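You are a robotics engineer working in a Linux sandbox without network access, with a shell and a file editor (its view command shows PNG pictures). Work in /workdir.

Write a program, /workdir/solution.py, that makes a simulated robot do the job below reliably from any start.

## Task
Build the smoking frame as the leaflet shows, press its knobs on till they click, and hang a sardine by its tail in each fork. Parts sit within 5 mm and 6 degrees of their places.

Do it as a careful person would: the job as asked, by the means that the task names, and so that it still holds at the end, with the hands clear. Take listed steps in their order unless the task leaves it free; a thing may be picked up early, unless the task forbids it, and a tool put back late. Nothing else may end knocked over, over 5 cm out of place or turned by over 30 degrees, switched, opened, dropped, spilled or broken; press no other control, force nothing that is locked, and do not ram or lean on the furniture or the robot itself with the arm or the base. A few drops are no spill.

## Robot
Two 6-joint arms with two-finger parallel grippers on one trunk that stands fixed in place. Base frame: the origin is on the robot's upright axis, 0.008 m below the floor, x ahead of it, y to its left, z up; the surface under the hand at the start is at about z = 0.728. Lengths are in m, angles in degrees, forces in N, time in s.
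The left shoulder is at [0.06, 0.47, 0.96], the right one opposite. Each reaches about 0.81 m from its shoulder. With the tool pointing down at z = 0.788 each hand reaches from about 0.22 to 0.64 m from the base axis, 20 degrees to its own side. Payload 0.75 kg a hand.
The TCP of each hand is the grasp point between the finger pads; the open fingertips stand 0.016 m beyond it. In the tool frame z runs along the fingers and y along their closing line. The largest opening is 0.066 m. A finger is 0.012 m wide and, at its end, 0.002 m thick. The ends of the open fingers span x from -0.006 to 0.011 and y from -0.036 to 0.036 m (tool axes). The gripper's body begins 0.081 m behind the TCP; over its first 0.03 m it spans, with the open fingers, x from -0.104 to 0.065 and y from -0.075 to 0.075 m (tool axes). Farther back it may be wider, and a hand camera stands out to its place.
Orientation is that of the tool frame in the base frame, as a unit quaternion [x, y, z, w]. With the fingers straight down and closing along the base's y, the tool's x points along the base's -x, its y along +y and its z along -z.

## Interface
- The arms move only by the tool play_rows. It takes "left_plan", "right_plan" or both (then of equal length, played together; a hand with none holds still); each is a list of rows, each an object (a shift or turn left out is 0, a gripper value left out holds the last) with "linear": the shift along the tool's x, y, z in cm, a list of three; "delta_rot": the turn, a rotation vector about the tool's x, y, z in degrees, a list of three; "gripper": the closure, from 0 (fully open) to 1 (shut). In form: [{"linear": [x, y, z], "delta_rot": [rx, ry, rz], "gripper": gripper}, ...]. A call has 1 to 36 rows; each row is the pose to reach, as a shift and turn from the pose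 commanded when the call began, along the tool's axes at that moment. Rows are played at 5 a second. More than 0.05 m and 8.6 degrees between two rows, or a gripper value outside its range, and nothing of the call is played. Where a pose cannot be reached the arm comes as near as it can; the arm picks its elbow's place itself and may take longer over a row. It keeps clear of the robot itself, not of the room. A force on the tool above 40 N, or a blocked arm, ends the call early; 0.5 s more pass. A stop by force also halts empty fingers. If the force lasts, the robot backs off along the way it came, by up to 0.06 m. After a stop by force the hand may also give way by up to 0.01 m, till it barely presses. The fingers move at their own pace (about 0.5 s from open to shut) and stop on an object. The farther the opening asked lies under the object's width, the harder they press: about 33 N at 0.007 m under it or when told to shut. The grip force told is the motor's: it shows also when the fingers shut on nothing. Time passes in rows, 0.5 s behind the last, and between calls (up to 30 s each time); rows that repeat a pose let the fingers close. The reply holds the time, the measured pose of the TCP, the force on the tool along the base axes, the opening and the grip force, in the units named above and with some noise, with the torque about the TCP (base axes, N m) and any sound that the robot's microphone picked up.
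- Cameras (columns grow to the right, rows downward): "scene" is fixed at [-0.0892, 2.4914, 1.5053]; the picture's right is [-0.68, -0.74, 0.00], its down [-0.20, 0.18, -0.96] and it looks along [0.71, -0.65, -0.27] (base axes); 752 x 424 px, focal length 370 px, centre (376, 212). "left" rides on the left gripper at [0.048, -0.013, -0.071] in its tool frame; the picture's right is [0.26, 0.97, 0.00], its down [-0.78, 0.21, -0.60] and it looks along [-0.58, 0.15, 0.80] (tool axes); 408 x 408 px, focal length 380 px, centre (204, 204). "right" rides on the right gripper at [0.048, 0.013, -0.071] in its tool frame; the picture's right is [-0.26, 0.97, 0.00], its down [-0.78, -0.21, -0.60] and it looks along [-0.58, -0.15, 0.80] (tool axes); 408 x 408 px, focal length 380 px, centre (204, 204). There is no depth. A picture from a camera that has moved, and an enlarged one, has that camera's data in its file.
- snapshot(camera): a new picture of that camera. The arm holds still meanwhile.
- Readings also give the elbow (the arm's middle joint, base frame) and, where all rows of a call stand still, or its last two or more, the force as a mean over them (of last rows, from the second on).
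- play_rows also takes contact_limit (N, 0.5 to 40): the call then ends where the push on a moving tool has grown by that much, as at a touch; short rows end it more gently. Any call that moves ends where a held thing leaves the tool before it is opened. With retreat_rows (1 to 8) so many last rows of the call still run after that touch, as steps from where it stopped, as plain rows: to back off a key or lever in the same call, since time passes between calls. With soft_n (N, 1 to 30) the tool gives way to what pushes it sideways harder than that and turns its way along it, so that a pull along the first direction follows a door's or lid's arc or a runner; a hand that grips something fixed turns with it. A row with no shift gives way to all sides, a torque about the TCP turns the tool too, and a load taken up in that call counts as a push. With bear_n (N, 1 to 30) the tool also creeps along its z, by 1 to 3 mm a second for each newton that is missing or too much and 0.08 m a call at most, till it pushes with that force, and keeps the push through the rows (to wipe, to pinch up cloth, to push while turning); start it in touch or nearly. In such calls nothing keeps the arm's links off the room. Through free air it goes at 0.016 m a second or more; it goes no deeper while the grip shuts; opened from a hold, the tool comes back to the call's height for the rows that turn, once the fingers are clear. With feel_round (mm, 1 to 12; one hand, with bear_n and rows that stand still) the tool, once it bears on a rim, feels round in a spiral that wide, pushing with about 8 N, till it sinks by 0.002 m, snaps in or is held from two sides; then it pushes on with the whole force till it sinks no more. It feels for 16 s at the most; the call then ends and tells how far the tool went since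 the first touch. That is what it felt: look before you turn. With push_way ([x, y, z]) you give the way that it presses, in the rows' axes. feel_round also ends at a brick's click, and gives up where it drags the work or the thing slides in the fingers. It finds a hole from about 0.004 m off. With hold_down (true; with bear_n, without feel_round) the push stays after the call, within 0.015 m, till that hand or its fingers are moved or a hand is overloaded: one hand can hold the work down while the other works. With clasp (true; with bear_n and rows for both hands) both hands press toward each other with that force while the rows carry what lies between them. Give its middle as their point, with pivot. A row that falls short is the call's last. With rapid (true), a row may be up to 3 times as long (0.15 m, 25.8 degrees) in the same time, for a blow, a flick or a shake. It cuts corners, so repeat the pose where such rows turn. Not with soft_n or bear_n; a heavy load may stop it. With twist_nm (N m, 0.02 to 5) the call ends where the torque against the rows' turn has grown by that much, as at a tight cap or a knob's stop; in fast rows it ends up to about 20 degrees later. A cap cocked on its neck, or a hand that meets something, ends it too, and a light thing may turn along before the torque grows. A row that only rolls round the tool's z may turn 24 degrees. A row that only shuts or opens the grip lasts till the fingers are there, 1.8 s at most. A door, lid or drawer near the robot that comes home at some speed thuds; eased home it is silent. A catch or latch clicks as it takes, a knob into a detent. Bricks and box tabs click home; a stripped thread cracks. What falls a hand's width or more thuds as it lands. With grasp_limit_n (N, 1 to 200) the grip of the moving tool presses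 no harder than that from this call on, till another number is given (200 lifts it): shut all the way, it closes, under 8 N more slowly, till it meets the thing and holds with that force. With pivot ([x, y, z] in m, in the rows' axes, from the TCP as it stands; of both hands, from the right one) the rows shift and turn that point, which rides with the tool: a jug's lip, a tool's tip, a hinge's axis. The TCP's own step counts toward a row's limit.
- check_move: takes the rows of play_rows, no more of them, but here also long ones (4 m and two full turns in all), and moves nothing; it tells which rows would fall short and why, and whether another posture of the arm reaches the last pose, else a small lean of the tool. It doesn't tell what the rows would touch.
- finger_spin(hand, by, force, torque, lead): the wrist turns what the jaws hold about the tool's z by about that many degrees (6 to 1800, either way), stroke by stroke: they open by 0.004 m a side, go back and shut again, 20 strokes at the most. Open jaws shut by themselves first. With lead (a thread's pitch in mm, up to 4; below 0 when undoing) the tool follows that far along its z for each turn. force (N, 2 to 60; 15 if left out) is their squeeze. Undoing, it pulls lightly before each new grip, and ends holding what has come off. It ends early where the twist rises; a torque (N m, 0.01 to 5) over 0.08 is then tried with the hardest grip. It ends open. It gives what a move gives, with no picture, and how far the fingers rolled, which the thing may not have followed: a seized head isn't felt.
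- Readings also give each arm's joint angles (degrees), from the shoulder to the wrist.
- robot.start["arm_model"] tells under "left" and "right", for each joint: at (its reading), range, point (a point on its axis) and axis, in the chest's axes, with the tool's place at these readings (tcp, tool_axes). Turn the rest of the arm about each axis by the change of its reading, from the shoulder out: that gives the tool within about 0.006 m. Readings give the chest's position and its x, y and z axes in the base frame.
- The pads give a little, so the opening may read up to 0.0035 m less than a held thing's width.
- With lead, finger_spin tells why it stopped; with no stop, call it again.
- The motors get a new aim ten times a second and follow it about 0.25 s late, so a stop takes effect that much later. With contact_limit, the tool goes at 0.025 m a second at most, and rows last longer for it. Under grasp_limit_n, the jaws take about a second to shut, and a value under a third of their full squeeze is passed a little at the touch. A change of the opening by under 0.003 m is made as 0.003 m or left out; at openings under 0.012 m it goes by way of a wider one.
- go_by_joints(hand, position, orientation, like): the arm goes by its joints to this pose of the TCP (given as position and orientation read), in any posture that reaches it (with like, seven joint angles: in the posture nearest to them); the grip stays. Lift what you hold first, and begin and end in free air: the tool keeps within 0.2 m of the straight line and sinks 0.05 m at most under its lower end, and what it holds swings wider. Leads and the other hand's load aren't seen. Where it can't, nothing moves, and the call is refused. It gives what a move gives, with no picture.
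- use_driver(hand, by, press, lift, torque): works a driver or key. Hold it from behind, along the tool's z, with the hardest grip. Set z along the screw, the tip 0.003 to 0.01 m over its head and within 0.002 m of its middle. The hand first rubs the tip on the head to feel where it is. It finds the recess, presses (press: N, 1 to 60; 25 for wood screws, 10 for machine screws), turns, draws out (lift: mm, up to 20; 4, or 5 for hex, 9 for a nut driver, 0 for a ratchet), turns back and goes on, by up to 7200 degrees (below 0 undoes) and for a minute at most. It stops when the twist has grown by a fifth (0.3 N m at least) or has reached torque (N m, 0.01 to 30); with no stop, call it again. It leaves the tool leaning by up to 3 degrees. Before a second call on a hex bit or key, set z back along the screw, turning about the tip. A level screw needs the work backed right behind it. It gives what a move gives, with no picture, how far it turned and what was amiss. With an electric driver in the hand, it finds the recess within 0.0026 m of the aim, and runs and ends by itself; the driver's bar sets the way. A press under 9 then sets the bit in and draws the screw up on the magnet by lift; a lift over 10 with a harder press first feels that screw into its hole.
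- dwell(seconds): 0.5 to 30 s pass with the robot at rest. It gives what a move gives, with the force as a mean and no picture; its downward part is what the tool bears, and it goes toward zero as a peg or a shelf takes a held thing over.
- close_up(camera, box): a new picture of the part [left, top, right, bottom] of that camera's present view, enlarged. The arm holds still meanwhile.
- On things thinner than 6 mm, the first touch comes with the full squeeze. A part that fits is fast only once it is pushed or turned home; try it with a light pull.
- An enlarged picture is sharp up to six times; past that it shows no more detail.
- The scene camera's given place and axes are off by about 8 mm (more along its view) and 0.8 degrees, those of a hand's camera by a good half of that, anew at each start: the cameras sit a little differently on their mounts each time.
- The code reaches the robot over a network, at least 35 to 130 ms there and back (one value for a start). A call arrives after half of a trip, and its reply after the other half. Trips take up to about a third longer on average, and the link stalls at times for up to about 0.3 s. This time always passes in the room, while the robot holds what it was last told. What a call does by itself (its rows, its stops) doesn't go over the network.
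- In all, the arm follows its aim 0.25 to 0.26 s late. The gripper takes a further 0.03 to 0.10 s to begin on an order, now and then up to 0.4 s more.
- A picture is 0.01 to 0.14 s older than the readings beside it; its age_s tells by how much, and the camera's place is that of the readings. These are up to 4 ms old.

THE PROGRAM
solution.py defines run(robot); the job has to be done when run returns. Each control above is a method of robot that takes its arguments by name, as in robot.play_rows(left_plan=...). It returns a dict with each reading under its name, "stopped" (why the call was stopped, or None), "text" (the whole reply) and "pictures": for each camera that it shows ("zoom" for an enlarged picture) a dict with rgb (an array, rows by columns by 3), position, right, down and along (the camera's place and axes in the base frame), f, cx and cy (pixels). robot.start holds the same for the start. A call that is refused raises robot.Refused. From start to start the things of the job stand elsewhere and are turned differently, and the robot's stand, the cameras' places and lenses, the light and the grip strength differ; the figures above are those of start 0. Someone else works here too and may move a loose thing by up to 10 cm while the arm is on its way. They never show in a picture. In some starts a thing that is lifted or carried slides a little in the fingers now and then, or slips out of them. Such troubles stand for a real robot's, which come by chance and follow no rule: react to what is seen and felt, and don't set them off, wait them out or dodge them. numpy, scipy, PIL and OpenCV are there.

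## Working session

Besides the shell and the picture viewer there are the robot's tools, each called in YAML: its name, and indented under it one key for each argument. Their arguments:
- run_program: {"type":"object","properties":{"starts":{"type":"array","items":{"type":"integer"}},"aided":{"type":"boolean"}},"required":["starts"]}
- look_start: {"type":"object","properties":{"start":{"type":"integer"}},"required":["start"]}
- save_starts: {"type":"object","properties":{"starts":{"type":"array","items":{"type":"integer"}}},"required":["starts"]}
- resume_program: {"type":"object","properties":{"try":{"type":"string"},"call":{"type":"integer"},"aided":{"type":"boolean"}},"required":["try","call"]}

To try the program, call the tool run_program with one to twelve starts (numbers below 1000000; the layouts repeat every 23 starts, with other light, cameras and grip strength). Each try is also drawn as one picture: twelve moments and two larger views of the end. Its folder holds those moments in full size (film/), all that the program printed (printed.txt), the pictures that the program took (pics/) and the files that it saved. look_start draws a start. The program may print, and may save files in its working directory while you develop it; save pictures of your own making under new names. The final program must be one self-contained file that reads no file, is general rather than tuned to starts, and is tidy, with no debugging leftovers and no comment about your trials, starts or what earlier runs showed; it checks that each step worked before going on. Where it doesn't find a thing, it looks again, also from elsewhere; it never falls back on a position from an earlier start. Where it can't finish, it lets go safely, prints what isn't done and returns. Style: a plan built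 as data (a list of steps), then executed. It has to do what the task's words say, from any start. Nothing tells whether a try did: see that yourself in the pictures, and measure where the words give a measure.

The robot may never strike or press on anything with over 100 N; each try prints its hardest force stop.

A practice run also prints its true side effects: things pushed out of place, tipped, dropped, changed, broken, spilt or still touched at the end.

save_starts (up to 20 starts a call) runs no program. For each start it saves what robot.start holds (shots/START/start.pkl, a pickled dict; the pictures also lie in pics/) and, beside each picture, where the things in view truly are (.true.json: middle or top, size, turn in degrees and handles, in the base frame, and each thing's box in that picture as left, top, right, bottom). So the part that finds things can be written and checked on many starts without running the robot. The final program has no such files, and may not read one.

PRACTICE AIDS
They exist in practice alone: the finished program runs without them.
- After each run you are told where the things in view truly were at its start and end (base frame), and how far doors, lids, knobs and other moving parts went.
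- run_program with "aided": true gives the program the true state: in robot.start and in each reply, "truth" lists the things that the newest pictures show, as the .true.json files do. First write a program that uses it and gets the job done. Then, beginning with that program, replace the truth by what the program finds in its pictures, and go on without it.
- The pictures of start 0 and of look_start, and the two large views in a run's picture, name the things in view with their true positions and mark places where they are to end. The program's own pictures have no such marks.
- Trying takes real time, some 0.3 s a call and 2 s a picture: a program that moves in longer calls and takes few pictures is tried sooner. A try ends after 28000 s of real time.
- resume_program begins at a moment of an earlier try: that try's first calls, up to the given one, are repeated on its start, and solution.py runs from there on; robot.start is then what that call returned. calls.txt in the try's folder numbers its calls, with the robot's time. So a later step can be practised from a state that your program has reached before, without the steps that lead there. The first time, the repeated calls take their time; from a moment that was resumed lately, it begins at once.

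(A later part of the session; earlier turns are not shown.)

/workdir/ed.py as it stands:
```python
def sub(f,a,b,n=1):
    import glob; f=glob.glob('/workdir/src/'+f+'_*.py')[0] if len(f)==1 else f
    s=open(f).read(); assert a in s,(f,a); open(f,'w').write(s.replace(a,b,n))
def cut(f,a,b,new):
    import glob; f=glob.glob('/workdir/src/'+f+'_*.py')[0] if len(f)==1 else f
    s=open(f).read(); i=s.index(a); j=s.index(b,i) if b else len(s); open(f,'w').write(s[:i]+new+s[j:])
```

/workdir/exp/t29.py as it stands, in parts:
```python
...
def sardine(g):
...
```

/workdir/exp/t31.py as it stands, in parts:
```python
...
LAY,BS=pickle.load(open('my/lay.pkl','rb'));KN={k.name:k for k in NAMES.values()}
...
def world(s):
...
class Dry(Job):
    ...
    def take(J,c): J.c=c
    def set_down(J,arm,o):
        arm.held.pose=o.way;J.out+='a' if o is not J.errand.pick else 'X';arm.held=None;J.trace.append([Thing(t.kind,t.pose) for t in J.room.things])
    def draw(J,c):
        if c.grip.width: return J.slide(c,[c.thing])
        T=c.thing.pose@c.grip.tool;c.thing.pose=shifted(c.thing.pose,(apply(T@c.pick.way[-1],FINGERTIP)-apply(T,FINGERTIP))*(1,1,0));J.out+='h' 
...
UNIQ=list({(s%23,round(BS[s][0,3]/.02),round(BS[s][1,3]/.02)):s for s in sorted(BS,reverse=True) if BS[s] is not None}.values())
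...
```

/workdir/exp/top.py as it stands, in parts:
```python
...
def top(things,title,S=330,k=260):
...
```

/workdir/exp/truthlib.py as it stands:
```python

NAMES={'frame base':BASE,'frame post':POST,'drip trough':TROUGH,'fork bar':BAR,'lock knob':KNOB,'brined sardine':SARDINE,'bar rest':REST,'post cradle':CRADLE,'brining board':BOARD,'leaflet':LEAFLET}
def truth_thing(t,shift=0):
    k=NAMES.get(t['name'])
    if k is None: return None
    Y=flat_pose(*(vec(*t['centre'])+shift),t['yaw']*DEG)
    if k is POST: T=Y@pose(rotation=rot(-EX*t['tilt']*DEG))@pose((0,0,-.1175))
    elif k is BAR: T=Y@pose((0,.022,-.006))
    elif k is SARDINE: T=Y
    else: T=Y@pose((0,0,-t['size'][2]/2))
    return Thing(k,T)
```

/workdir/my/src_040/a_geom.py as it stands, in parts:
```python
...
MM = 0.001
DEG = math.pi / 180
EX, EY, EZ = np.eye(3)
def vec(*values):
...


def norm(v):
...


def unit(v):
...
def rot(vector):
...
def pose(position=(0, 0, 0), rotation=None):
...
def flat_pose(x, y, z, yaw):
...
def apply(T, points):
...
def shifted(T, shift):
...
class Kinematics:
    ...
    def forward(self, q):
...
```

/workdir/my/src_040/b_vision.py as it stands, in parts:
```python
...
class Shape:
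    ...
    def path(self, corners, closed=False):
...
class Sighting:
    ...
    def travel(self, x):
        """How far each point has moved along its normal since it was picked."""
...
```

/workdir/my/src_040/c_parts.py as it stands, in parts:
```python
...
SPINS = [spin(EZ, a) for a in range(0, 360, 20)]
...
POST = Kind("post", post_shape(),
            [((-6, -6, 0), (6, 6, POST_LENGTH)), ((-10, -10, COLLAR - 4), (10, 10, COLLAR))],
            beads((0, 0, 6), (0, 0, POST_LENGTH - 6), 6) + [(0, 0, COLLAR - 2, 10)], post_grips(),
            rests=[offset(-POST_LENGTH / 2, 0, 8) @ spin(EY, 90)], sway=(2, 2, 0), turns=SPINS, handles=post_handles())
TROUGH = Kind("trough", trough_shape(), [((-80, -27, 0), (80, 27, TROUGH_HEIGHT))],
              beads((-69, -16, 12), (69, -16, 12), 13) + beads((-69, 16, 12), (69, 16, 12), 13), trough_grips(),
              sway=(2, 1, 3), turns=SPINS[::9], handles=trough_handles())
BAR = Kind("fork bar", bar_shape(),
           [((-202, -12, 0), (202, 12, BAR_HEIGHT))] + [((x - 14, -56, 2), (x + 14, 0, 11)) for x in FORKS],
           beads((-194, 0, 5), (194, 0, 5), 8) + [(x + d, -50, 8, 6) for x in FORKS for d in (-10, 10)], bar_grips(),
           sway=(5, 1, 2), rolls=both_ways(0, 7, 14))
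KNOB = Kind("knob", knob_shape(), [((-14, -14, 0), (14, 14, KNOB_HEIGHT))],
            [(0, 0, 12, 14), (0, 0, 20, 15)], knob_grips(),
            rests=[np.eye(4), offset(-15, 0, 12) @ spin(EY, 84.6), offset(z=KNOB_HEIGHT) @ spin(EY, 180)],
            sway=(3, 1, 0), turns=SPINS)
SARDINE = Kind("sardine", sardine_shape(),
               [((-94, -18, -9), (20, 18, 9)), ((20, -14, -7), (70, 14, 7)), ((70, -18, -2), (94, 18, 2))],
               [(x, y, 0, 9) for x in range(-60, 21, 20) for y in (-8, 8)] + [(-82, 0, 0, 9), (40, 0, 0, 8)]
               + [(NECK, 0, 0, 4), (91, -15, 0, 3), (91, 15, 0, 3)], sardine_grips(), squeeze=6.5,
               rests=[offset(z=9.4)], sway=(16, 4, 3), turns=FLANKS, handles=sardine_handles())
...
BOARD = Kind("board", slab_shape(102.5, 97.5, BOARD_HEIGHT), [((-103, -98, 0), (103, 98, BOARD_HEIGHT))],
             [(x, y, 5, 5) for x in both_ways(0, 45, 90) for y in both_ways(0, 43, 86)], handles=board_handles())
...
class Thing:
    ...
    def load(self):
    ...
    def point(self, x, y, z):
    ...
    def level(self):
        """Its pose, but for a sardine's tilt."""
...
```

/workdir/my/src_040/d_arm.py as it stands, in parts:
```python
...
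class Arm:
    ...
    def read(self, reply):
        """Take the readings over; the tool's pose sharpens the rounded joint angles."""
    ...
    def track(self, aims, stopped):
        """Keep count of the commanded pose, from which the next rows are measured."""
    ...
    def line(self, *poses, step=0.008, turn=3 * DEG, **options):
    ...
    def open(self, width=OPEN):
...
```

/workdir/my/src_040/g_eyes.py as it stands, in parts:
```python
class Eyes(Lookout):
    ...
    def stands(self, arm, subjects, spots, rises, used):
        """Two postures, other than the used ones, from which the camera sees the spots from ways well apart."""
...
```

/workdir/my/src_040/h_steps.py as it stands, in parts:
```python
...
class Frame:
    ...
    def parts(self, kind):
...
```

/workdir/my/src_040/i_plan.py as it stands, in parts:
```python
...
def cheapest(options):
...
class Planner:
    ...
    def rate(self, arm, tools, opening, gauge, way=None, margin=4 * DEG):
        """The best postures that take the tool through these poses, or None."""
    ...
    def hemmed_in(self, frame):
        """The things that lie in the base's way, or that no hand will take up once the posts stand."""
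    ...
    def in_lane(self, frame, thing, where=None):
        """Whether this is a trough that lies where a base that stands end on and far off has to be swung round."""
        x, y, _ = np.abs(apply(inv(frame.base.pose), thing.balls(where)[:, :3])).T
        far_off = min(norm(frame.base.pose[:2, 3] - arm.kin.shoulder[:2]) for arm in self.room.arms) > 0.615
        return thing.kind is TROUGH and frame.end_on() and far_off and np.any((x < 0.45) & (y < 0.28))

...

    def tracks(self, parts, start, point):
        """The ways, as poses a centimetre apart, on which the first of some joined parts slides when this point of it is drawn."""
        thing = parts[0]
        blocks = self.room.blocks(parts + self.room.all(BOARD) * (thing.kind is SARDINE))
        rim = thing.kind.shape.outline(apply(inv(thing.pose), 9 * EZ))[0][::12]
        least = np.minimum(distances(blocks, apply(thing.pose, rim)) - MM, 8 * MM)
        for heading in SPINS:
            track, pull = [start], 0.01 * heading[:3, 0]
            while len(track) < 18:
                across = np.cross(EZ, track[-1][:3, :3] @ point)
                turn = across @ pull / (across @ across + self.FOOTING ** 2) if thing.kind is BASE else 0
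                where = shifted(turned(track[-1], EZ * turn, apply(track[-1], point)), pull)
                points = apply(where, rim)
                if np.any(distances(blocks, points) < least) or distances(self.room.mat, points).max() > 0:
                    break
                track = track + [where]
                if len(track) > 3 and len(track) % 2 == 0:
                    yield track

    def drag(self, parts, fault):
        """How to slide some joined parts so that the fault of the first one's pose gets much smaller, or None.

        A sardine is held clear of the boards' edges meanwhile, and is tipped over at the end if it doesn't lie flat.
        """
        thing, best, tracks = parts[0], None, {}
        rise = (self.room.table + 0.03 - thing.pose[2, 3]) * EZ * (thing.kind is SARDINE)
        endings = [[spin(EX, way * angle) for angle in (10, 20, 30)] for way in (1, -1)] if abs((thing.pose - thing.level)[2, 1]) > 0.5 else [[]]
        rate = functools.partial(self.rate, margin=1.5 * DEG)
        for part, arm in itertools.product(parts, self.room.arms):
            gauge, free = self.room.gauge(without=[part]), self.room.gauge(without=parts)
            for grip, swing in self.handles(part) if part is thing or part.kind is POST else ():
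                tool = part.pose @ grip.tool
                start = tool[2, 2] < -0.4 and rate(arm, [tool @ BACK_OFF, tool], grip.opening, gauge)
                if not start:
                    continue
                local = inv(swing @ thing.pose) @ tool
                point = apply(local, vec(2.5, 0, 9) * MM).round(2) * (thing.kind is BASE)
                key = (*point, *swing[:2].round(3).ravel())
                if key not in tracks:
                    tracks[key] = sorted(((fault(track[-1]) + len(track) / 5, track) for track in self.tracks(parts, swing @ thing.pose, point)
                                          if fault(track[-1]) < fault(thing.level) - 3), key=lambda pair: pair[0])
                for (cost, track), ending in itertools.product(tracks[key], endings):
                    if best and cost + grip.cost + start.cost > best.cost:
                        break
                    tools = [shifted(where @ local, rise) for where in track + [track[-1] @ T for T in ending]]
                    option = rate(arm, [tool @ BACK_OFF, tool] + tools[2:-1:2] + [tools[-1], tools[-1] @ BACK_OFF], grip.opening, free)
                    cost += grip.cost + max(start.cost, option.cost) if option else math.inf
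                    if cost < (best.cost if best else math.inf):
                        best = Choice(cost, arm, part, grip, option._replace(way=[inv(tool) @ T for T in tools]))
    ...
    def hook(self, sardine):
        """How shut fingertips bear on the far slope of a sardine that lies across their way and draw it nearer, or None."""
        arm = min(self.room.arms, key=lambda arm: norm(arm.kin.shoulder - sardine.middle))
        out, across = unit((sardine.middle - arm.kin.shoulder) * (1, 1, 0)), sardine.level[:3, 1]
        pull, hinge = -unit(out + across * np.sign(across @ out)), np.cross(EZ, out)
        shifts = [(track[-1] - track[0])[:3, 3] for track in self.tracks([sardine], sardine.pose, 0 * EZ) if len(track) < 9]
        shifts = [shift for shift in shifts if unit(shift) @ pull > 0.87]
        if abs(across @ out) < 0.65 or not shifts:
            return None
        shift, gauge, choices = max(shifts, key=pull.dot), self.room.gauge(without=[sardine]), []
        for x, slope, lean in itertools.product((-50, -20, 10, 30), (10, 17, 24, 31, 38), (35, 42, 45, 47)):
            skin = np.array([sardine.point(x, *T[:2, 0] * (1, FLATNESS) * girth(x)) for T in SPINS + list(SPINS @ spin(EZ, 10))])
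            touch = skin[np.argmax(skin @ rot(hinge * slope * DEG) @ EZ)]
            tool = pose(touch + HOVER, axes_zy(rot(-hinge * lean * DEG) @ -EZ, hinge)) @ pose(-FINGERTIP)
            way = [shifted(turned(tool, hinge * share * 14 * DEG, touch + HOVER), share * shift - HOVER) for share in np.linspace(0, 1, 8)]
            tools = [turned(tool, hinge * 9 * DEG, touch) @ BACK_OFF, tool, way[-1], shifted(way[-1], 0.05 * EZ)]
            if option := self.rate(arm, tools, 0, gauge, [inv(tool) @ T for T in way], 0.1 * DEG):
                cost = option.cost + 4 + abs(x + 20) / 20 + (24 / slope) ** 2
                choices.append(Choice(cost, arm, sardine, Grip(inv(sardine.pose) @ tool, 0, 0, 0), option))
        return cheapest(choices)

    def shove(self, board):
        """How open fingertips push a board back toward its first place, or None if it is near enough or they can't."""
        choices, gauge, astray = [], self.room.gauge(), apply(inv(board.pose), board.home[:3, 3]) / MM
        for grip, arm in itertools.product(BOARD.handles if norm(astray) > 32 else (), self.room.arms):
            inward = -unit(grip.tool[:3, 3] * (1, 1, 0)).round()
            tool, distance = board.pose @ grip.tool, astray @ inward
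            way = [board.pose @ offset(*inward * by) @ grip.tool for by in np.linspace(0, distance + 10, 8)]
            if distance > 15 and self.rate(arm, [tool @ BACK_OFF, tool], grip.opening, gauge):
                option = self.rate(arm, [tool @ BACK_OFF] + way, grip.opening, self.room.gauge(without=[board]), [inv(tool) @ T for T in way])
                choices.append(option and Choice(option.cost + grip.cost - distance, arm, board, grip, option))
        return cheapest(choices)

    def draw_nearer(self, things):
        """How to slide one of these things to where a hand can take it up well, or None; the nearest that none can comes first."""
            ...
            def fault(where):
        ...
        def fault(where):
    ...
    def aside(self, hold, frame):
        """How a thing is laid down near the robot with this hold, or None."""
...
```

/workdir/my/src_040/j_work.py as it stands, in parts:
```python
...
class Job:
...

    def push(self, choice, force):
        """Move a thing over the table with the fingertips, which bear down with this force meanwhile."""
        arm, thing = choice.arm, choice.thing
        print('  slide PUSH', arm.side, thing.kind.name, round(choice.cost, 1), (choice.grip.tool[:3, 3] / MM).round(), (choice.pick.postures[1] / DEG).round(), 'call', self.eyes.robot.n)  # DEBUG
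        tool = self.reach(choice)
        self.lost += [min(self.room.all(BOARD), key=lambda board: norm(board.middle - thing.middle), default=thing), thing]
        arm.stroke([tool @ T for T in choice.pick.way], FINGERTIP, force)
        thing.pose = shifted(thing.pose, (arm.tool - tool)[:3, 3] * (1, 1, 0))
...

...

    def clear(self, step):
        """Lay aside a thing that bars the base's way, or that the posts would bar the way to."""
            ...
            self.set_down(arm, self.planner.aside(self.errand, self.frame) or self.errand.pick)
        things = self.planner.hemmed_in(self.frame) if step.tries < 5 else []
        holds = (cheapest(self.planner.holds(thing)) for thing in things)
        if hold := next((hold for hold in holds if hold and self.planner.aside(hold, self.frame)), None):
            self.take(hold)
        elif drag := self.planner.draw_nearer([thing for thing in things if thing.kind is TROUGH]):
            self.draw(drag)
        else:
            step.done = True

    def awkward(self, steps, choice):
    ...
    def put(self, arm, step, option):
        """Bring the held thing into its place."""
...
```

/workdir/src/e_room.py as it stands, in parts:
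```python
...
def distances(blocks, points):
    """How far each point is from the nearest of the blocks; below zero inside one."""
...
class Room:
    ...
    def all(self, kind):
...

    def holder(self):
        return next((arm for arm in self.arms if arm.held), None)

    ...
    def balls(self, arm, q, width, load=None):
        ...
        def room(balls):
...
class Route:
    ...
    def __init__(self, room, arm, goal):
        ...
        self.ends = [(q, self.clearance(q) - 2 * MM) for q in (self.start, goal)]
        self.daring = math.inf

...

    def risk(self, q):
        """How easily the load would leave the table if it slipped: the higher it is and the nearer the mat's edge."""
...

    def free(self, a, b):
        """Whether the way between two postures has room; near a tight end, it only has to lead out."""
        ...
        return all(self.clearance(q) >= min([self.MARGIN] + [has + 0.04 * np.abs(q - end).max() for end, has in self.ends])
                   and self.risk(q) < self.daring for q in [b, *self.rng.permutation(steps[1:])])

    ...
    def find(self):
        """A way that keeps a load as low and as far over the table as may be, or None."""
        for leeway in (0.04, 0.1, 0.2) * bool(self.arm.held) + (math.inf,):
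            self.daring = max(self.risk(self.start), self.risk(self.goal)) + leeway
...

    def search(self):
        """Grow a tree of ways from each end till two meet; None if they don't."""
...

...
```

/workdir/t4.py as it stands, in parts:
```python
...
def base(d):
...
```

```bash
cd /workdir; PYTHONPATH=. python3 - <<'E'
from ed import *
cut('e','    def risk(self, q):','    def free(self, a, b):','''    def risks(self, q):
        """What would make a slip of the load worse: its height, and that together with its nearness to the mat's edge."""
        middle = apply(self.arm.kin.forward(q), self.load[:, :3].mean(0))
        return middle[2] + vec(0, 2 * max(distances(self.room.mat, middle[None])[0], -0.28))

''')
sub('e','and self.risk(q) < self.daring for q in','and (self.daring is None or all(self.risks(q) < self.daring)) for q in')
sub('e','self.daring = math.inf','self.daring = None')
cut('e','        for leeway in (0.04','    def search(self):','''        for leeway in (0.04, 0.1, 0.2) if self.arm.held else ():
            self.daring = np.maximum(self.risks(self.start), self.risks(self.goal)) + leeway
            if way := self.search():
                return way
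        self.daring = None
        return self.search()

''')
E
sed -n '/def risks/,/def search/p' src/e_room.py; time python3 exp/t72.py 2>&1 | tail -12
```

```text
    def risks(self, q):
        """What would make a slip of the load worse: its height, and that together with its nearness to the mat's edge."""
        middle = apply(self.arm.kin.forward(q), self.load[:, :3].mean(0))
        return middle[2] + vec(0, 2 * max(distances(self.room.mat, middle[None])[0], -0.28))

    def free(self, a, b):
        """Whether the way between two postures has room; near a tight end, it only has to lead out."""
        steps = np.linspace(b, a, 2 + int(np.abs((b - a) * self.SWING).max() / DEG))
        return all(self.clearance(q) >= min([self.MARGIN] + [has + 0.04 * np.abs(q - end).max() for end, has in self.ends])
                   and (self.daring is None or all(self.risks(q) < self.daring)) for q in [b, *self.rng.permutation(steps[1:])])

    def allows(self, q):
        return (q is not None and self.arm.kin.slack(q) > 5 * DEG and abs(q[4]) > 15 * DEG
                and q[1] > self.BACKMOST and q[2] > self.STRAIGHTEST)

    def escapes(self, q):
        """Postures above and behind this one."""
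        T, kin = self.arm.kin.forward(q), self.arm.kin
        inward = unit((kin.shoulder - T[:3, 3]) * (1, 1, 0))
        return [kin.nearest(shifted(T, by * way), q) for by in (0.05, 0.1, 0.2) for way in (EZ, EZ + inward, -T[:3, 2])]

    def find(self):
        """A way that keeps a load as low and as far over the table as may be, or None."""
        for leeway in (0.04, 0.1, 0.2) if self.arm.held else ():
            self.daring = np.maximum(self.risks(self.start), self.risks(self.goal)) + leeway
            if way := self.search():
                return way
        self.daring = None
        return self.search()

    def search(self):
post      1 28 28 mean [  0.21   0.16   0.04  -0.06   5.68 177.25   0.23] max [  0.35   0.26   0.17   0.05  70.   320.     3.55]
trough    1 28 28 mean [ 0.11  0.09 -0.08 -0.16  0.   68.86  0.35] max [  0.27   0.19   0.04  -0.05   0.   218.     3.16]
trough    0 2 2 mean [  0.1    0.1   -0.01  -0.1    0.   119.5    0.02] max [  0.1    0.1    0.04  -0.09   0.   175.     0.02]
fork bar  1 13 13 mean [  0.29   0.22   0.07   0.01  29.46 172.08   0.19] max [  0.3    0.26   0.15   0.07 123.   298.     0.84]
fork bar  0 1 1 mean [  0.14   0.11   0.02  -0.07   0.   205.     0.28] max [  0.14   0.11   0.02  -0.07   0.   205.     0.28]
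knob      1 28 28 mean [  0.29   0.21   0.03  -0.03  12.21 147.     0.2 ] max [  0.31   0.27   0.14   0.05 149.   313.     1.29]
sardine   1 64 64 mean [  0.23   0.18  -0.01  -0.07  14.91 220.36   1.64] max [  0.43   0.34   0.23   0.11 202.   360.     4.93]
sardine   0 20 20 mean [  0.13   0.11   0.02  -0.06   7.6  109.85   0.46] max [  0.35   0.24   0.23   0.03 108.   289.     4.66]
real	1m13.799s
user	2m21.289s
sys	0m0.104s
```

```bash
cd /workdir; cat > exp/t73.py <<'E'
exec(open('/workdir/exp/t31.py').read().split("if __name__")[0])
exec('def top'+open('/workdir/exp/top.py').read().split('def top')[1].split("if __name__")[0])
rows=[]
for s in UNIQ:
    L,F,P=world(s);R=L.room
    for t in R.things:
        if t.kind in (SARDINE,TROUGH,KNOB,POST,BAR):
            d=min(norm((t.middle-a.kin.shoulder)[:2]) for a in R.arms)
            a=min(R.arms,key=lambda a:norm((t.middle-a.kin.shoulder)[:2]))
            if d>0.71: rows.append((round(d,3),s,s%23,t.kind.name,round(abs(unit((t.middle-a.kin.shoulder)*(1,1,0))@t.pose[:3,1]),2)))
for r in sorted(rows,reverse=True): print(*r)
print(len(UNIQ),len(BS))
ims=[]
for s in (26,57,80,34):
    L,F,P=world(s);ims.append(top(L.room.things,str(s),460,380))
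cv2.imwrite('my/b.png',np.vstack([np.hstack(ims[i:i+2]) for i in range(0,len(ims),2)]))
E
python3 exp/t73.py 2>&1 | tail -40; grep -n "^def post_grips" -A8 src/c_parts.py; grep -n "^def grips" -A14 src/c_parts.py; sed -n 1,25p src/c_parts.py | grep -E "^[A-Z]"
```

```text
0.841 26 3 sardine 0.67
0.834 57 11 trough 0.8
0.795 80 11 sardine 0.98
0.756 57 11 sardine 0.56
0.737 59 13 sardine 0.86
0.735 75 6 sardine 0.0
0.732 17 17 sardine 0.81
0.731 10 10 sardine 0.62
0.728 0 0 sardine 0.21
0.725 80 11 sardine 0.93
0.723 44 21 sardine 0.71
0.72 18 18 sardine 1.0
0.719 16 16 sardine 0.9
0.713 6 6 sardine 0.34
0.712 26 3 sardine 0.92
0.711 47 1 sardine 0.06
48 83
Traceback (most recent call last):
  File "/workdir/exp/t73.py", line 15, in <module>
    L,F,P=world(s);ims.append(top(L.room.things,str(s),460,380))
          ~~~~~^^^
  File "<string>", line 8, in world
KeyError: 34
133:def post_grips():
134-    """About the middle; the shallow ones suit a hand that has to lean across a lying post."""
135-    return ([grip for T in SPINS for z, cost in ((120, 0), (145, 1), (90, 1.5))
136-             for grip in grips((0, 0, z), -T[:3, 0], T[:3, 1], 12, 7, both_ways(0, 15, 30, 42), room=7, cost=cost)]
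137-            + [grip for T in (spin(EZ, 180 + lean) for lean in both_ways(30, 35, 40)) for z in (120, 95)
138-               for grip in grips((0, 0, z), -T[:3, 0], T[:3, 1], 12, 4.2, both_ways(0, 15, 30), room=4.5, cost=6 * abs(T[1, 0]))])
139-
140-
141-def knob_grips():
121:def grips(point, way, across, width, depth, leans, room=10, cost=0.0):
122-    """Grips on a point from a way that leans about the closing line; the tips pass it by depth."""
123-    return [Grip(pose(vec(*point) * MM, axes_zy(rot(across * lean * DEG) @ way, across * flip))
124-                 @ pose(vec(-2.5, 0, depth - 16) * MM),
125-                 width * MM, min(width + 2 * room, 66) * MM, cost + (lean / 45) ** 2)
126-            for lean in leans for flip in (1, -1)]
127-
128-
129-def both_ways(*values):
130-    return sorted({sign * value for value in values for sign in (1, -1)})
131-
132-
133-def post_grips():
134-    """About the middle; the shallow ones suit a hand that has to lean across a lying post."""
135-    return ([grip for T in SPINS for z, cost in ((120, 0), (145, 1), (90, 1.5))
SOCKET_X, SOCKET_Y, SOCKET_TOP, PLATE_TOP = 190.0, 32.0, 36.6, 7.0
SEAT_X, SEAT_Y = 86.0, -10.5
POST_LENGTH, COLLAR, BAR_HEIGHT, KNOB_HEIGHT, TROUGH_HEIGHT, BOARD_HEIGHT = 235.0, 210.0, 8.0, 31.0, 24.0, 10.0
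REST_HEIGHT = 14.0
FORKS = (-145, -87, -29, 29, 87, 145)
NECK, FLATNESS = 63.4, 0.53
GIRTH = [(-93.5, 2), (-88, 6.7), (-78, 11.3), (-62, 15.1), (-44, 17.3), (-26, 17.7), (-8, 17.1),
SPINS = [spin(EZ, a) for a in range(0, 360, 20)]
FLANKS = [np.eye(4), spin(EX, 180)]
CORNERS = ((1, 1), (-1, 1), (-1, -1), (1, -1))
```

```bash
cd /workdir; sed -i 's/(26,57,80,34)/(26,57,80,59)/' exp/t73.py; python3 exp/t73.py 2>&1 | tail -1
```

```text
48 83
```

View /workdir/my/b.png

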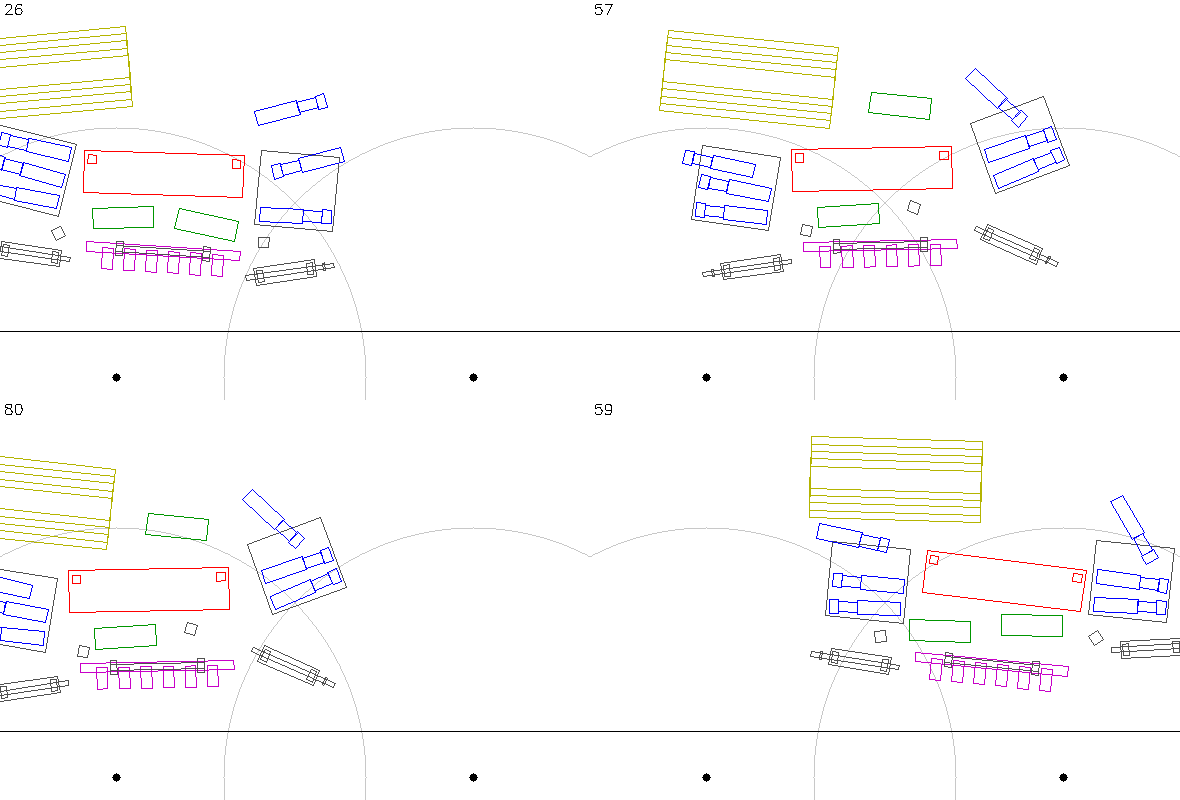

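save_starts:
  starts: [92,93,94,95,96,97,98,99,100,101,102,103,104,105,106,107,108,109,110,111]

```text
shots/92: start.pkl, pics/000_scene.true.json, pics/000_right.true.json, pics/000_left.true.json
shots/93: start.pkl, pics/000_scene.true.json, pics/000_right.true.json, pics/000_left.true.json
shots/94: start.pkl, pics/000_scene.true.json, pics/000_right.true.json, pics/000_left.true.json
shots/95: start.pkl, pics/000_scene.true.json, pics/000_right.true.json, pics/000_left.true.json
shots/96: start.pkl, pics/000_scene.true.json, pics/000_right.true.json, pics/000_left.true.json
shots/97: start.pkl, pics/000_scene.true.json, pics/000_right.true.json, pics/000_left.true.json
shots/98: start.pkl, pics/000_scene.true.json, pics/000_right.true.json, pics/000_left.true.json
shots/99: start.pkl, pics/000_scene.true.json, pics/000_right.true.json, pics/000_left.true.json
shots/100: start.pkl, pics/000_scene.true.json, pics/000_right.true.json, pics/000_left.true.json
shots/101: start.pkl, pics/000_scene.true.json, pics/000_right.true.json, pics/000_left.true.json
shots/102: start.pkl, pics/000_scene.true.json, pics/000_right.true.json, pics/000_left.true.json
shots/103: start.pkl, pics/000_scene.true.json, pics/000_right.true.json, pics/000_left.true.json
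shots/104: start.pkl, pics/000_scene.true.json, pics/000_right.true.json, pics/000_left.true.json
shots/105: start.pkl, pics/000_scene.true.json, pics/000_right.true.json, pics/000_left.true.json
shots/106: start.pkl, pics/000_scene.true.json, pics/000_right.true.json, pics/000_left.true.json
shots/107: start.pkl, pics/000_scene.true.json, pics/000_right.true.json, pics/000_left.true.json
shots/108: start.pkl, pics/000_scene.true.json, pics/000_right.true.json, pics/000_left.true.json
shots/109: start.pkl, pics/000_scene.true.json, pics/000_right.true.json, pics/000_left.true.json
shots/110: start.pkl, pics/000_scene.true.json, pics/000_right.true.json, pics/000_left.true.json
shots/111: start.pkl, pics/000_scene.true.json, pics/000_right.true.json, pics/000_left.true.json
```

save_starts:
  starts: [81,82,83,84,85,88,89,90,112,113,115,116,117,118,119,120,121,122,123,126]

```text
shots/81: start.pkl, pics/000_scene.true.json, pics/000_right.true.json, pics/000_left.true.json
shots/82: start.pkl, pics/000_scene.true.json, pics/000_right.true.json, pics/000_left.true.json
shots/83: start.pkl, pics/000_scene.true.json, pics/000_right.true.json, pics/000_left.true.json
shots/84: start.pkl, pics/000_scene.true.json, pics/000_right.true.json, pics/000_left.true.json
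shots/85: start.pkl, pics/000_scene.true.json, pics/000_right.true.json, pics/000_left.true.json
shots/88: start.pkl, pics/000_scene.true.json, pics/000_right.true.json, pics/000_left.true.json
shots/89: start.pkl, pics/000_scene.true.json, pics/000_right.true.json, pics/000_left.true.json
shots/90: start.pkl, pics/000_scene.true.json, pics/000_right.true.json, pics/000_left.true.json
shots/112: start.pkl, pics/000_scene.true.json, pics/000_right.true.json, pics/000_left.true.json
shots/113: start.pkl, pics/000_scene.true.json, pics/000_right.true.json, pics/000_left.true.json
shots/115: start.pkl, pics/000_scene.true.json, pics/000_right.true.json, pics/000_left.true.json
shots/116: start.pkl, pics/000_scene.true.json, pics/000_right.true.json, pics/000_left.true.json
shots/117: start.pkl, pics/000_scene.true.json, pics/000_right.true.json, pics/000_left.true.json
shots/118: start.pkl, pics/000_scene.true.json, pics/000_right.true.json, pics/000_left.true.json
shots/119: start.pkl, pics/000_scene.true.json, pics/000_right.true.json, pics/000_left.true.json
shots/120: start.pkl, pics/000_scene.true.json, pics/000_right.true.json, pics/000_left.true.json
shots/121: start.pkl, pics/000_scene.true.json, pics/000_right.true.json, pics/000_left.true.json
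shots/122: start.pkl, pics/000_scene.true.json, pics/000_right.true.json, pics/000_left.true.json
shots/123: start.pkl, pics/000_scene.true.json, pics/000_right.true.json, pics/000_left.true.json
shots/126: start.pkl, pics/000_scene.true.json, pics/000_right.true.json, pics/000_left.true.json
```

```bash
cd /workdir; cat exp/lay.py
```

```text
"""rebuild my/lay.pkl's layouts from real surveys"""
exec(open('/workdir/exp/state.py').read())
import glob
LAY,BS=pickle.load(open('my/lay.pkl','rb'));NEW={}
for d in sorted(glob.glob('runs/0[23][0-9]_start*')):
    r=d[5:];s=int(r.split('start')[1])
    if r[:3] not in('027','029','030','034','024') or s>22: continue
    log,pics=load(r);S=[e['kw'] for e in log if e['name']=='note' and 'state' in e['kw']]
    if not S: continue
    S=S[0];B=[x[1] for x in S['state'] if x[0]=='base'][0]
    if sum(x[0]=='sardine' for x in S['state'])==6 and 'mat' in S: NEW[s]=[(x[0],inv(B)@x[1]) for x in S['state']],(inv(B)@inv(S['mat'][0][0]),S['mat'][1][0])
print(sorted(NEW));pickle.dump(NEW,open('my/lay2.pkl','wb'))
```

```bash
cd /workdir; cat > exp/t74.py <<'E'
import json,glob,os,collections,pickle,numpy as np,math
S={}
for d in glob.glob('/workdir/shots/*'):
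    s=int(os.path.basename(d))
    for f in glob.glob(d+'/pics/*.true.json'):
        t=json.load(open(f));t=t if isinstance(t,list) else t.get('things',[])
        for x in t:
            if x['name']=='frame base': S[s]=(x['centre'],x['yaw'])
ran=collections.defaultdict(list)
for d in sorted(glob.glob('/workdir/runs/0[34]*_start*')):
    s=int(d.split('start')[1]);
    if int(d[14:17])>=34 and os.path.exists(d+'/out.txt'):
        t=open(d+'/out.txt').read()
        if 'the clearing' not in t: continue
        ran[s].append(d[14:17]+('x' if 'Giving up' in t else ''))
        if s not in S:
            log=pickle.load(open(d+'/log.pkl','rb'))
            for e in log[:30]:
                t=e['reply'] and e['reply'].get('truth')
                t=t if isinstance(t,list) or not t else [x for v in t.values() for x in v]
                for x in t or []:
                    if x['name']=='frame base': S[s]=(x['centre'],x['yaw'])
G=collections.defaultdict(list)
for s in sorted(S):
    for g in G[s%23]:
        if np.linalg.norm(np.subtract(S[g[0]][0],S[s][0])[:2])<0.02 and abs(S[g[0]][1]-S[s][1])<5: g.append(s);break
    else: G[s%23].append([s])
for l in range(23):
    print(l,' | '.join(f"{S[g[0]][0][0]:.2f},{S[g[0]][0][1]:.2f},{S[g[0]][1]:.0f} {g} {''.join('x' if r[-1]=='x' else '+' for s in g for r in ran[s])}" for g in G[l]))
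pickle.dump((S,dict(G)),open('/workdir/my/stands.pkl','wb'))
E
python3 exp/t74.py 2>&1 | tail -30
```

```text
0 0.60,0.22,-98 [0]  | 0.58,-0.13,-98 [23, 46, 69, 92, 115, 1403] +
1 0.54,0.07,-90 [1, 24, 70, 93, 116, 2508] + | 0.62,-0.24,-90 [47] +
2 0.55,0.12,97 [2]  | 0.55,-0.03,97 [25, 71] x+ | 0.56,0.22,97 [48] + | 0.55,-0.18,97 [94, 117]  | 0.60,-0.03,97 [2003] x
3 0.57,-0.05,-92 [3, 95]  | 0.59,0.34,-92 [26]  | 0.53,-0.00,-92 [49, 72, 118] 
4 0.54,-0.07,-96 [4, 27, 50, 96, 119]  | 0.58,-0.08,-96 [73, 1706] +
5 0.50,0.02,77 [5, 74, 97, 120]  | 0.56,0.17,77 [28] + | 0.61,0.12,77 [51] + | 0.56,0.27,77 [1201] +
6 0.57,0.00,-87 [6, 29, 52, 98, 2306] + | 0.58,-0.25,-87 [75] + | 0.52,-0.00,-87 [121] 
7 0.48,-0.09,-83 [7, 30, 53, 76]  | 0.57,0.26,-83 [99]  | 0.48,-0.14,-83 [122] 
8 0.57,-0.06,-88 [8, 31]  | 0.52,-0.01,-88 [54, 77, 100, 123] 
9 0.63,-0.08,-88 [9, 32, 55, 78, 101] + | 0.62,-0.13,-88 [1504] +
10 0.61,-0.21,-87 [10]  | 0.56,-0.06,-87 [33, 56, 79, 102, 2609] +
11 0.46,0.03,-89 [11, 103] + | 0.61,0.03,-89 [57, 2104] x | 0.55,0.38,-89 [80, 126] 
12 0.54,-0.02,-96 [12, 58] + | 0.60,0.03,-96 [35, 104]  | 0.61,0.23,-96 [81] 
13 0.51,-0.01,-97 [13, 36, 82, 1807] ++ | 0.58,-0.31,-97 [59] x+ | 0.54,0.29,-97 [105] 
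14 0.55,0.09,-92 [14] + | 0.50,-0.01,-92 [37, 60, 1302] + | 0.51,0.34,-92 [83]  | 0.51,0.24,-92 [106] 
15 0.53,-0.01,-83 [15, 38, 61, 84, 2407] ++ | 0.54,-0.06,-83 [107] 
16 0.55,-0.01,-85 [16, 62, 85]  | 0.49,0.03,-85 [39, 108] +
17 0.56,0.27,-79 [17, 109]  | 0.56,0.02,-79 [40, 63, 86] 
18 0.62,0.29,-179 [18, 41, 64, 1605] +x | 0.60,-0.06,-179 [87, 110] +
19 0.48,0.04,-91 [19, 42, 111] + | 0.58,-0.16,-91 [65] + | 0.58,0.14,-91 [88] 
20 0.59,-0.02,-101 [20, 43, 112]  | 0.58,-0.12,-100 [66, 89, 2205] +
21 0.57,0.03,81 [21, 67, 90] + | 0.55,0.29,81 [44] + | 0.56,-0.07,81 [113] 
22 0.68,-0.18,-19 [22] xx+ | 0.59,-0.52,-19 [45, 91, 114] ++ | 0.63,-0.13,-19 [68] +
```

```bash
cd /workdir; cat > exp/t75.py <<'E'
exec(open('/workdir/exp/t31.py').read().split("if __name__")[0])
S,G=pickle.load(open('my/stands.pkl','rb'))
for s,(c,yaw) in S.items():
    if BS.get(s) is None: BS[s]=flat_pose(c[0],c[1],c[2]-0.018,yaw*DEG)
print(BS[0].round(3),S[0])
pickle.dump((LAY,BS),open('my/lay.pkl','wb'))
E
cp my/lay.pkl my/lay_old.pkl; python3 exp/t75.py 2>&1 | tail -5; python3 exp/t73.py 2>&1 | head -14; time python3 exp/t31.py 94 121 99 122 81 105 83 106 107 88 113 2>&1 | tail -12
```

```text
[[-0.139  0.99   0.     0.599]
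 [-0.99  -0.139  0.     0.221]
 [ 0.     0.     1.     0.728]
 [ 0.     0.     0.     1.   ]] ([0.599, 0.221, 0.746], -98.0)
0.841 26 3 sardine 0.67
0.834 57 11 trough 0.8
0.795 80 11 sardine 0.98
0.76 81 12 sardine 0.37
0.756 57 11 sardine 0.56
0.745 105 13 sardine 0.08
0.737 59 13 sardine 0.86
0.735 75 6 sardine 0.0
0.732 17 17 sardine 0.81
0.731 10 10 sardine 0.62
0.728 0 0 sardine 0.21
0.725 80 11 sardine 0.93
0.723 44 21 sardine 0.71
0.72 18 18 sardine 1.0
 94 L2  0.55 -0.18   97 . r0 l1 r1 r3 r1 r1 l2 r3 r3 rel rel rel dddr3 33s
121 L6  0.52 -0.00  -87 . l1 r1 l2 r2 Dr3 l1 r1 l1 r1 l1 r1 l1 rel -> 0.49 0.00 -99 21s
 99 L7  0.57 +0.26  -83 . l0 l12 l1 l1 l2 l0 l2 l0 l1 l9 rel hrel hdrel 18s
122 L7  0.48 -0.14  -83 . l2 r1 r1 r0 r2 l1 r1 l1 r0 l7 r0 r1 rel 22s
 81 L12 0.61 +0.23  -96 . l0 r3 l2 l3 l2 l1 l3 l0 l1 rel rel hl1 drel 16s
105 L13 0.54 +0.29  -97 . l0 r3 l1 l1 l2 l0 l1 l0 l0 rel rel hddl9 drel 23s
 83 L14 0.51 +0.34  -92 . l0 l1 l0 l1 l1 l0 l1 l1 l3 l2 rel rel ddl1 28s
106 L14 0.51 +0.24  -92 . l0 r1 l1 l1 l1 l0 l1 l0 l1 rel rel rel ddddl1 41s
107 L15 0.54 -0.06  -83 . l1 r0 l4 r1 Dr2 l1 r0 l1 r1 l1 r1 dl3 hdr1 -> 0.49 -0.06 -101 26s
 88 L19 0.58 +0.14  -91 . l0 r1 l1 l4 l2 l1 r2 l0 r2 l1 rel dl1 drel 19s
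113 L21 0.56 -0.07   81 . r1 l1 Dr2 r7 r4 r1 l1 r8 l5 l5 r2 r4 drel -> 0.54 -0.08 89 43s
real	2m42.261s
user	4m46.137s
sys	0m0.718s
```

```bash
cd /workdir; grep -n "^def trough_grips" -A8 src/c_parts.py; sed -n '/^class Thing/,$p' src/c_parts.py; grep -n "def axes_zy" -A6 src/a_geom.py; cat exp/t63.py
```

```text
146:def trough_grips():
147-    return [grip for x in both_ways(0, 20, 40)
148-            for grip in grips((x, 0, 18), -EZ, EY, 54, 6, both_ways(0, 15, 30, 40, 48), cost=(x / 20) ** 2)]
149-
150-
151-def bar_grips():
152-    """Across the bar's middle, or across the two prongs of a fork next to it."""
153-    found = grips((0, 0, 4), -EZ, EY, 16, 5, both_ways(0, 15, 30, 40), room=7)
154-    for x, (y, z) in itertools.product(FORKS[2:4], ((-19, 5.6), (-33, 7.1))):
class Thing:
    def __init__(self, kind, where):
        self.kind, self.pose, self.home = kind, where, where
        self.grip, self.members = None, [self]

    def blocks(self):
        return [block(self.pose, low, high) for low, high in self.kind.boxes]

    def balls(self, where=None):
        balls = self.kind.balls
        return np.column_stack([apply(self.pose if where is None else where, balls[:, :3]), balls[:, 3]])

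    def load(self):
        return self.balls(inv(self.grip.tool))

    def around(self, x, y, z, radius):
        """Points that span a ball about one of the thing's points, in millimetres."""
        return self.point(x, y, z) + np.vstack([np.eye(3), -np.eye(3)]) * radius * MM

    def extent(self, margin=15):
        """Points that span the whole thing."""
        corners = np.array(self.kind.boxes, float).reshape(-1, 3)
        return apply(self.pose, np.array(list(itertools.product(*zip(corners.min(0) - margin, corners.max(0) + margin)))) * MM)

    def covers(self, point):
        """Whether a point lies over the thing's first box."""
        low, high = vec(*self.kind.boxes[0])[:, :2] * MM
        local = apply(inv(self.pose), point)[:2]
        return np.all((low < local) & (local < high))

    def point(self, x, y, z):
        return apply(self.pose, vec(x, y, z) * MM)

    @property
    def level(self):
        """Its pose, but for a sardine's tilt."""
        return flat_pose(*self.pose[:3, 3], yaw_of(self.pose)) if self.kind is SARDINE else self.pose

    @property
    def middle(self):
        return self.balls()[:, :3].mean(0)
92:def axes_zy(z, y):
93-    """The rotation with this z axis whose y axis is nearest to the given one."""
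94-    z = unit(z)
95-    x = unit(np.cross(y, z))
96-    return np.column_stack([x, np.cross(z, x), z])
97-
98-
exec(open('/workdir/exp/t31.py').read().split("if __name__")[0])
exec('def top'+open('/workdir/exp/top.py').read().split('def top')[1].split("if __name__")[0])
def f(s):
    keep=[];r=one(s,keep);L,F,P=world(s);ims=[]
    for k,th in enumerate([L.room.things]+keep[-2:]):
        im=top(th,f'{s}.{k}',380,310)
        T,h=L.room.mat;Q=apply(inv(T[0]),np.array([(1,1,0),(1,-1,0),(-1,-1,0),(-1,1,0)])*h[0])
        cv2.polylines(im,[np.array([(int(255-p[1]*310),int(320-p[0]*310)) for p in Q])],True,(0,200,0),1);ims.append(im)
    while len(ims)%3: ims.append(ims[0]*0+255)
    return r,ims
if __name__=='__main__':
    import multiprocessing as mp
    ims=[]
    with mp.Pool(2) as p:
        for r,i in p.imap(f,[int(a) for a in sys.argv[1:]]): print(r);ims+=i
    cv2.imwrite('my/b.png',np.vstack([np.hstack(ims[i:i+3]) for i in range(0,len(ims),3)]))
```

```bash
cd /workdir; PYTHONPATH=. python3 - <<'E'
from ed import *
sub('i','''    def shove(self, board):''','''    def rake(self, thing):
        """How a hand takes up a post and with its foot draws nearer a thing that lies beyond the fingers' reach, or None."""
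        room, choices = self.room, []
        shifts = [(track[-1] - track[0])[:3, 3] for track in self.tracks([thing], thing.pose, 0 * EZ) if len(track) < 13]
        shifts = [shift for shift in shifts if thing.kind is TROUGH or abs(unit(shift) @ thing.level[:3, 1]) > 0.69]
        shift = min([0 * EZ] + shifts, key=lambda shift: room.remoteness(thing.middle + shift))
        if not shift.any():
            return None
        start = (thing.point(45 * np.sign(shift @ thing.pose[:3, 0]), 0, 12) if thing.kind is TROUGH
                 else thing.point(-20, 0, 0) - 0.05 * unit(shift))
        start[2], shift = room.table + 12 * MM, shift + 0.02 * unit(shift)
        for post in room.all(POST):
            gauge, free = room.gauge(without=[post]), room.gauge(without=[post, thing])
            holds = {(hold.arm, *hold.grip.tool[2].round(3)): hold for hold in sorted(self.holds(post), key=lambda hold: -hold.cost)}
            for hold, lean, turn in itertools.product(holds.values(), (25, 35, 45), SPINS):
                hinge = unit(np.cross(start - hold.arm.kin.shoulder, EZ))
                tool = pose(start, rot(hinge * lean * DEG)) @ turn @ hold.grip.tool
                tools = [shifted(tool, by) for by in (0.06 * EZ, 0 * EZ, shift, shift + 0.06 * EZ)]
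                if self.rate(hold.arm, tools[:2], hold.grip.width, gauge) and (option := self.rate(hold.arm, tools, hold.grip.width, free, tools)):
                    choices.append(hold._replace(cost=hold.cost + option.cost + lean / 10, put=option))
        return cheapest(choices)

    def shove(self, board):''')
sub('e','''    def holder(self):''','''    def remoteness(self, point):
        """How far over the table a point is from the nearer shoulder."""
        return min(norm((point - arm.kin.shoulder)[:2]) for arm in self.arms)

    def holder(self):''')
sub('i','''        far_off = min(norm(frame.base.pose[:2, 3] - arm.kin.shoulder[:2]) for arm in self.room.arms) > 0.615
''','''        far_off = self.room.remoteness(frame.base.pose[:3, 3]) > 0.615
''')
E
cat > exp/t76.py <<'E'
exec(open('/workdir/exp/t31.py').read().split("if __name__")[0])
for s in map(int,sys.argv[1:]):
    L,F,P=world(s);R=L.room
    for t in R.things:
      if t.kind in (SARDINE,TROUGH):
        for k in range(4):
            if R.remoteness(t.middle)<0.74: break
            t0=time.time();c=P.rake(t)
            print(s,t.kind.name,t.middle.round(3),round(R.remoteness(t.middle),3),say(c),c and [(q/DEG).round() for q in c.put.postures[1:3]],round(time.time()-t0,1))
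            if not c: break
            sh=(c.put.way[2]-c.put.way[1])[:3,3];t.pose=shifted(t.pose,sh-0.02*unit(sh));print('   ->',t.middle.round(3),round(R.remoteness(t.middle),3))
E
python3 exp/t76.py 26 57 80 81 105 2>&1 | tail -30
```

```text
Traceback (most recent call last):
  File "/workdir/exp/t76.py", line 9, in <module>
    print(s,t.kind.name,t.middle.round(3),round(R.remoteness(t.middle),3),say(c),c and [(q/DEG).round() for q in c.put.postures[1:3]],round(time.time()-t0,1))
                                                                          ^^^
NameError: name 'say' is not defined. Did you mean: 'Way'?
```

```bash
cd /workdir; sed -i "2i exec('def say'+open('/workdir/exp/state.py').read().split('def say')[1])" exp/t76.py; python3 exp/t76.py 26 57 80 81 105 2>&1 | tail -30 | sed 's/array//g; s/  */ /g'
```

```text
26 sardine [0.765 0.01 0.738] 0.841 left post cost 9.4 at [ -5. 0. 153.] skew -0 lean/roll [42. 0.] q [-49. 58. 65. 21. 93. 27.] [([ 26., 64., 56., -28., -25., 18.]), ([ 39., 56., 72., 4., -31., -9.])] 1.3
 -> [ 0.68 -0.061 0.738] 0.744
26 sardine [ 0.68 -0.061 0.738] 0.744 None None 0.0
57 trough [ 0.774 -0.04 0.736] 0.834 right post cost 5.3 at [ -7. 0. 152.] skew -0 lean/roll [30. -0.] q [ 0. 26. 133. 75. 28. 44.] [([ 31., 61., 63., 21., -30., -14.]), ([ 23., 45., 99., 3., -48., 2.])] 1.3
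 -> [ 0.719 -0.135 0.736] 0.74
57 sardine [ 0.795 -0.294 0.738] 0.756 right post cost 5.6 at [ -7. 0. 152.] skew -0 lean/roll [30. -0.] q [ 0. 26. 133. 75. 28. 44.] [([ 10., 62., 60., -20., -28., 14.]), ([ 13., 54., 77., -11., -36., 5.])] 1.3
 -> [ 0.767 -0.284 0.738] 0.731
80 sardine [0.739 0.056 0.739] 0.795 left post cost 8.5 at [ -5. 0. 153.] skew -0 lean/roll [42. -1.] q [-63. 47. 91. 23. 79. 22.] [([ 29., 64., 56., -21., -24., 13.]), ([ 21., 47., 94., -24., -46., 10.])] 1.3
 -> [0.684 0.151 0.739] 0.701
81 sardine [ 0.747 -0.146 0.739] 0.76 right post cost 8.0 at [ -5. 0. 153.] skew -0 lean/roll [42. 0.] q [ 40. 31. 130. 118. 30. 25.] [([ 25., 60., 65., 9., -28., -5.]), ([ 33., 44., 102., 16., -49., -7.])] 1.4
 -> [ 0.637 -0.146 0.739] 0.662
105 sardine [ 0.674 -0.05 0.741] 0.745 right post cost 5.1 at [ -7. 0. 152.] skew -0 lean/roll [30. -0.] q [ 37. 34. 112. 58. 29. 74.] [([ 36., 58., 67., -8., -30., 5.]), ([ 24., 46., 94., -21., -47., 12.])] 1.5
 -> [ 0.655 -0.158 0.741] 0.672
```

```bash
cd /workdir; PYTHONPATH=. python3 - <<'E'
from ed import *
sub('i','''    def tracks(self, parts, start, point):
        """The ways, as poses a centimetre apart, on which the first of some joined parts slides when this point of it is drawn."""
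        thing = parts[0]
        blocks = self.room.blocks(parts + self.room.all(BOARD) * (thing.kind is SARDINE))
''','''    def tracks(self, thing, ignored, start, point=0 * EZ):
        """The ways, as poses a centimetre apart, on which a thing slides when this point of it is drawn."""
        blocks = self.room.blocks([thing] + ignored)
''')
sub('i','''                    tracks[key] = sorted(((fault(track[-1]) + len(track) / 5, track) for track in self.tracks(parts, swing @ thing.pose, point)
''','''                    tracks[key] = sorted(((fault(track[-1]) + len(track) / 5, track) for track in self.tracks(thing, ignored, swing @ thing.pose, point)
''')
sub('i','''        rise = (self.room.table + 0.03 - thing.pose[2, 3]) * EZ * (thing.kind is SARDINE)
''','''        rise = (self.room.table + 0.03 - thing.pose[2, 3]) * EZ * (thing.kind is SARDINE)
        ignored = self.room.all(BOARD) if thing.kind is SARDINE else parts
''')
sub('i','self.tracks([sardine], sardine.pose, 0 * EZ)','self.tracks(sardine, self.room.all(BOARD), sardine.pose)')
sub('i','''        shifts = [(track[-1] - track[0])[:3, 3] for track in self.tracks([thing], thing.pose, 0 * EZ) if len(track) < 13]
''','''        beneath = [board for board in room.all(BOARD) if any(map(board.covers, thing.balls()[:, :3]))]
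        shifts = [(track[-1] - track[0])[:3, 3] for track in self.tracks(thing, beneath, thing.pose) if len(track) < 13]
''')
sub('j','''        things = self.planner.hemmed_in(self.frame) if step.tries < 5 else []
        holds = (cheapest(self.planner.holds(thing)) for thing in things)
        if hold := next((hold for hold in holds if hold and self.planner.aside(hold, self.frame)), None):
            self.take(hold)
        elif drag := self.planner.draw_nearer([thing for thing in things if thing.kind is TROUGH]):
            self.draw(drag)
        else:
            step.done = True
''','''        things = self.planner.hemmed_in(self.frame) if step.tries < 8 else []
        remote = [thing for thing in things if thing.kind is TROUGH or self.room.remoteness(thing.home[:3, 3]) > 0.765]
        holds = (cheapest(self.planner.holds(thing)) for thing in things)
        if hold := next((hold for hold in holds if hold and self.planner.aside(hold, self.frame)), None):
            self.take(hold)
        elif drag := self.planner.draw_nearer(remote):
            self.draw(drag)
        elif not any(map(self.rake, remote)):
            step.done = True
''')
sub('j','''    def clear(self, step):''','''    def rake(self, thing):
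        """Draw a thing nearer with a post, and put the post back; False if that can't be done."""
        choice = self.planner.rake(thing)
        if choice:
            arm = choice.arm
            print('  slide RAKE', arm.side, thing.kind.name, round(choice.cost, 1), [T[:3, 3].round(3) for T in choice.put.way], 'call', self.eyes.robot.n)  # DEBUG
            self.take(choice)
            self.eyes.travel(arm, choice.put.postures[0])
            self.lost += self.stirred(thing)
            arm.line(*choice.put.way, step=0.005, free=False)
            self.set_down(arm, choice.pick)
        return bool(choice)

    def clear(self, step):''')
sub('j','''        self.lost += [min(self.room.all(BOARD), key=lambda board: norm(board.middle - thing.middle), default=thing), thing]
''','''        self.lost += self.stirred(thing)
''')
sub('j','''    def push(self, choice, force):''','''    def stirred(self, thing):
        """What may move when a thing is pushed."""
        return [board for board in self.room.all(BOARD) if norm(board.middle - thing.middle) < 0.3] + [thing]

    def push(self, choice, force):''')
sub('exp/t31.py','''    def draw(J,c):''','''    def rake(J,t):
        c=J.planner.rake(t)
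        if c: sh=(c.put.way[2]-c.put.way[1])[:3,3];t.pose=shifted(t.pose,sh-0.02*unit(sh));J.out+='R';J.trace.append([Thing(t.kind,t.pose) for t in J.room.things])
        return bool(c)
    def draw(J,c):''')
sub('exp/t63.py','keep[-2:]','keep[:7]')
sub('exp/t63.py','%3','%4');sub('exp/t63.py','i+3','i+4');sub('exp/t63.py','len(ims),3','len(ims),4')
sub('exp/t63.py','ims.append(im)','ims.append(im[:280,60:440])')
E
python3 exp/t63.py 26 57 80 2>&1 | tail
```

```text
 26 L3  0.59 +0.34  -92 aRRdhhd l0 l1 l1 l1 l3 l1 l2 l0 l1 l6 l7 rel hdl7 36s
 57 L11 0.61 +0.03  -89 RRddddddddddddd l1 r1 l4 DDPIK l4 l1 r2 l1 r1 l1 l1 dr3 dr10 -> 0.58 0.05 -88 33s
 80 L11 0.55 +0.38  -89 dRhda l0 l1 l1 l2 l1 l1 l1 l5 l1 l0 l0 rel drel 30s
```

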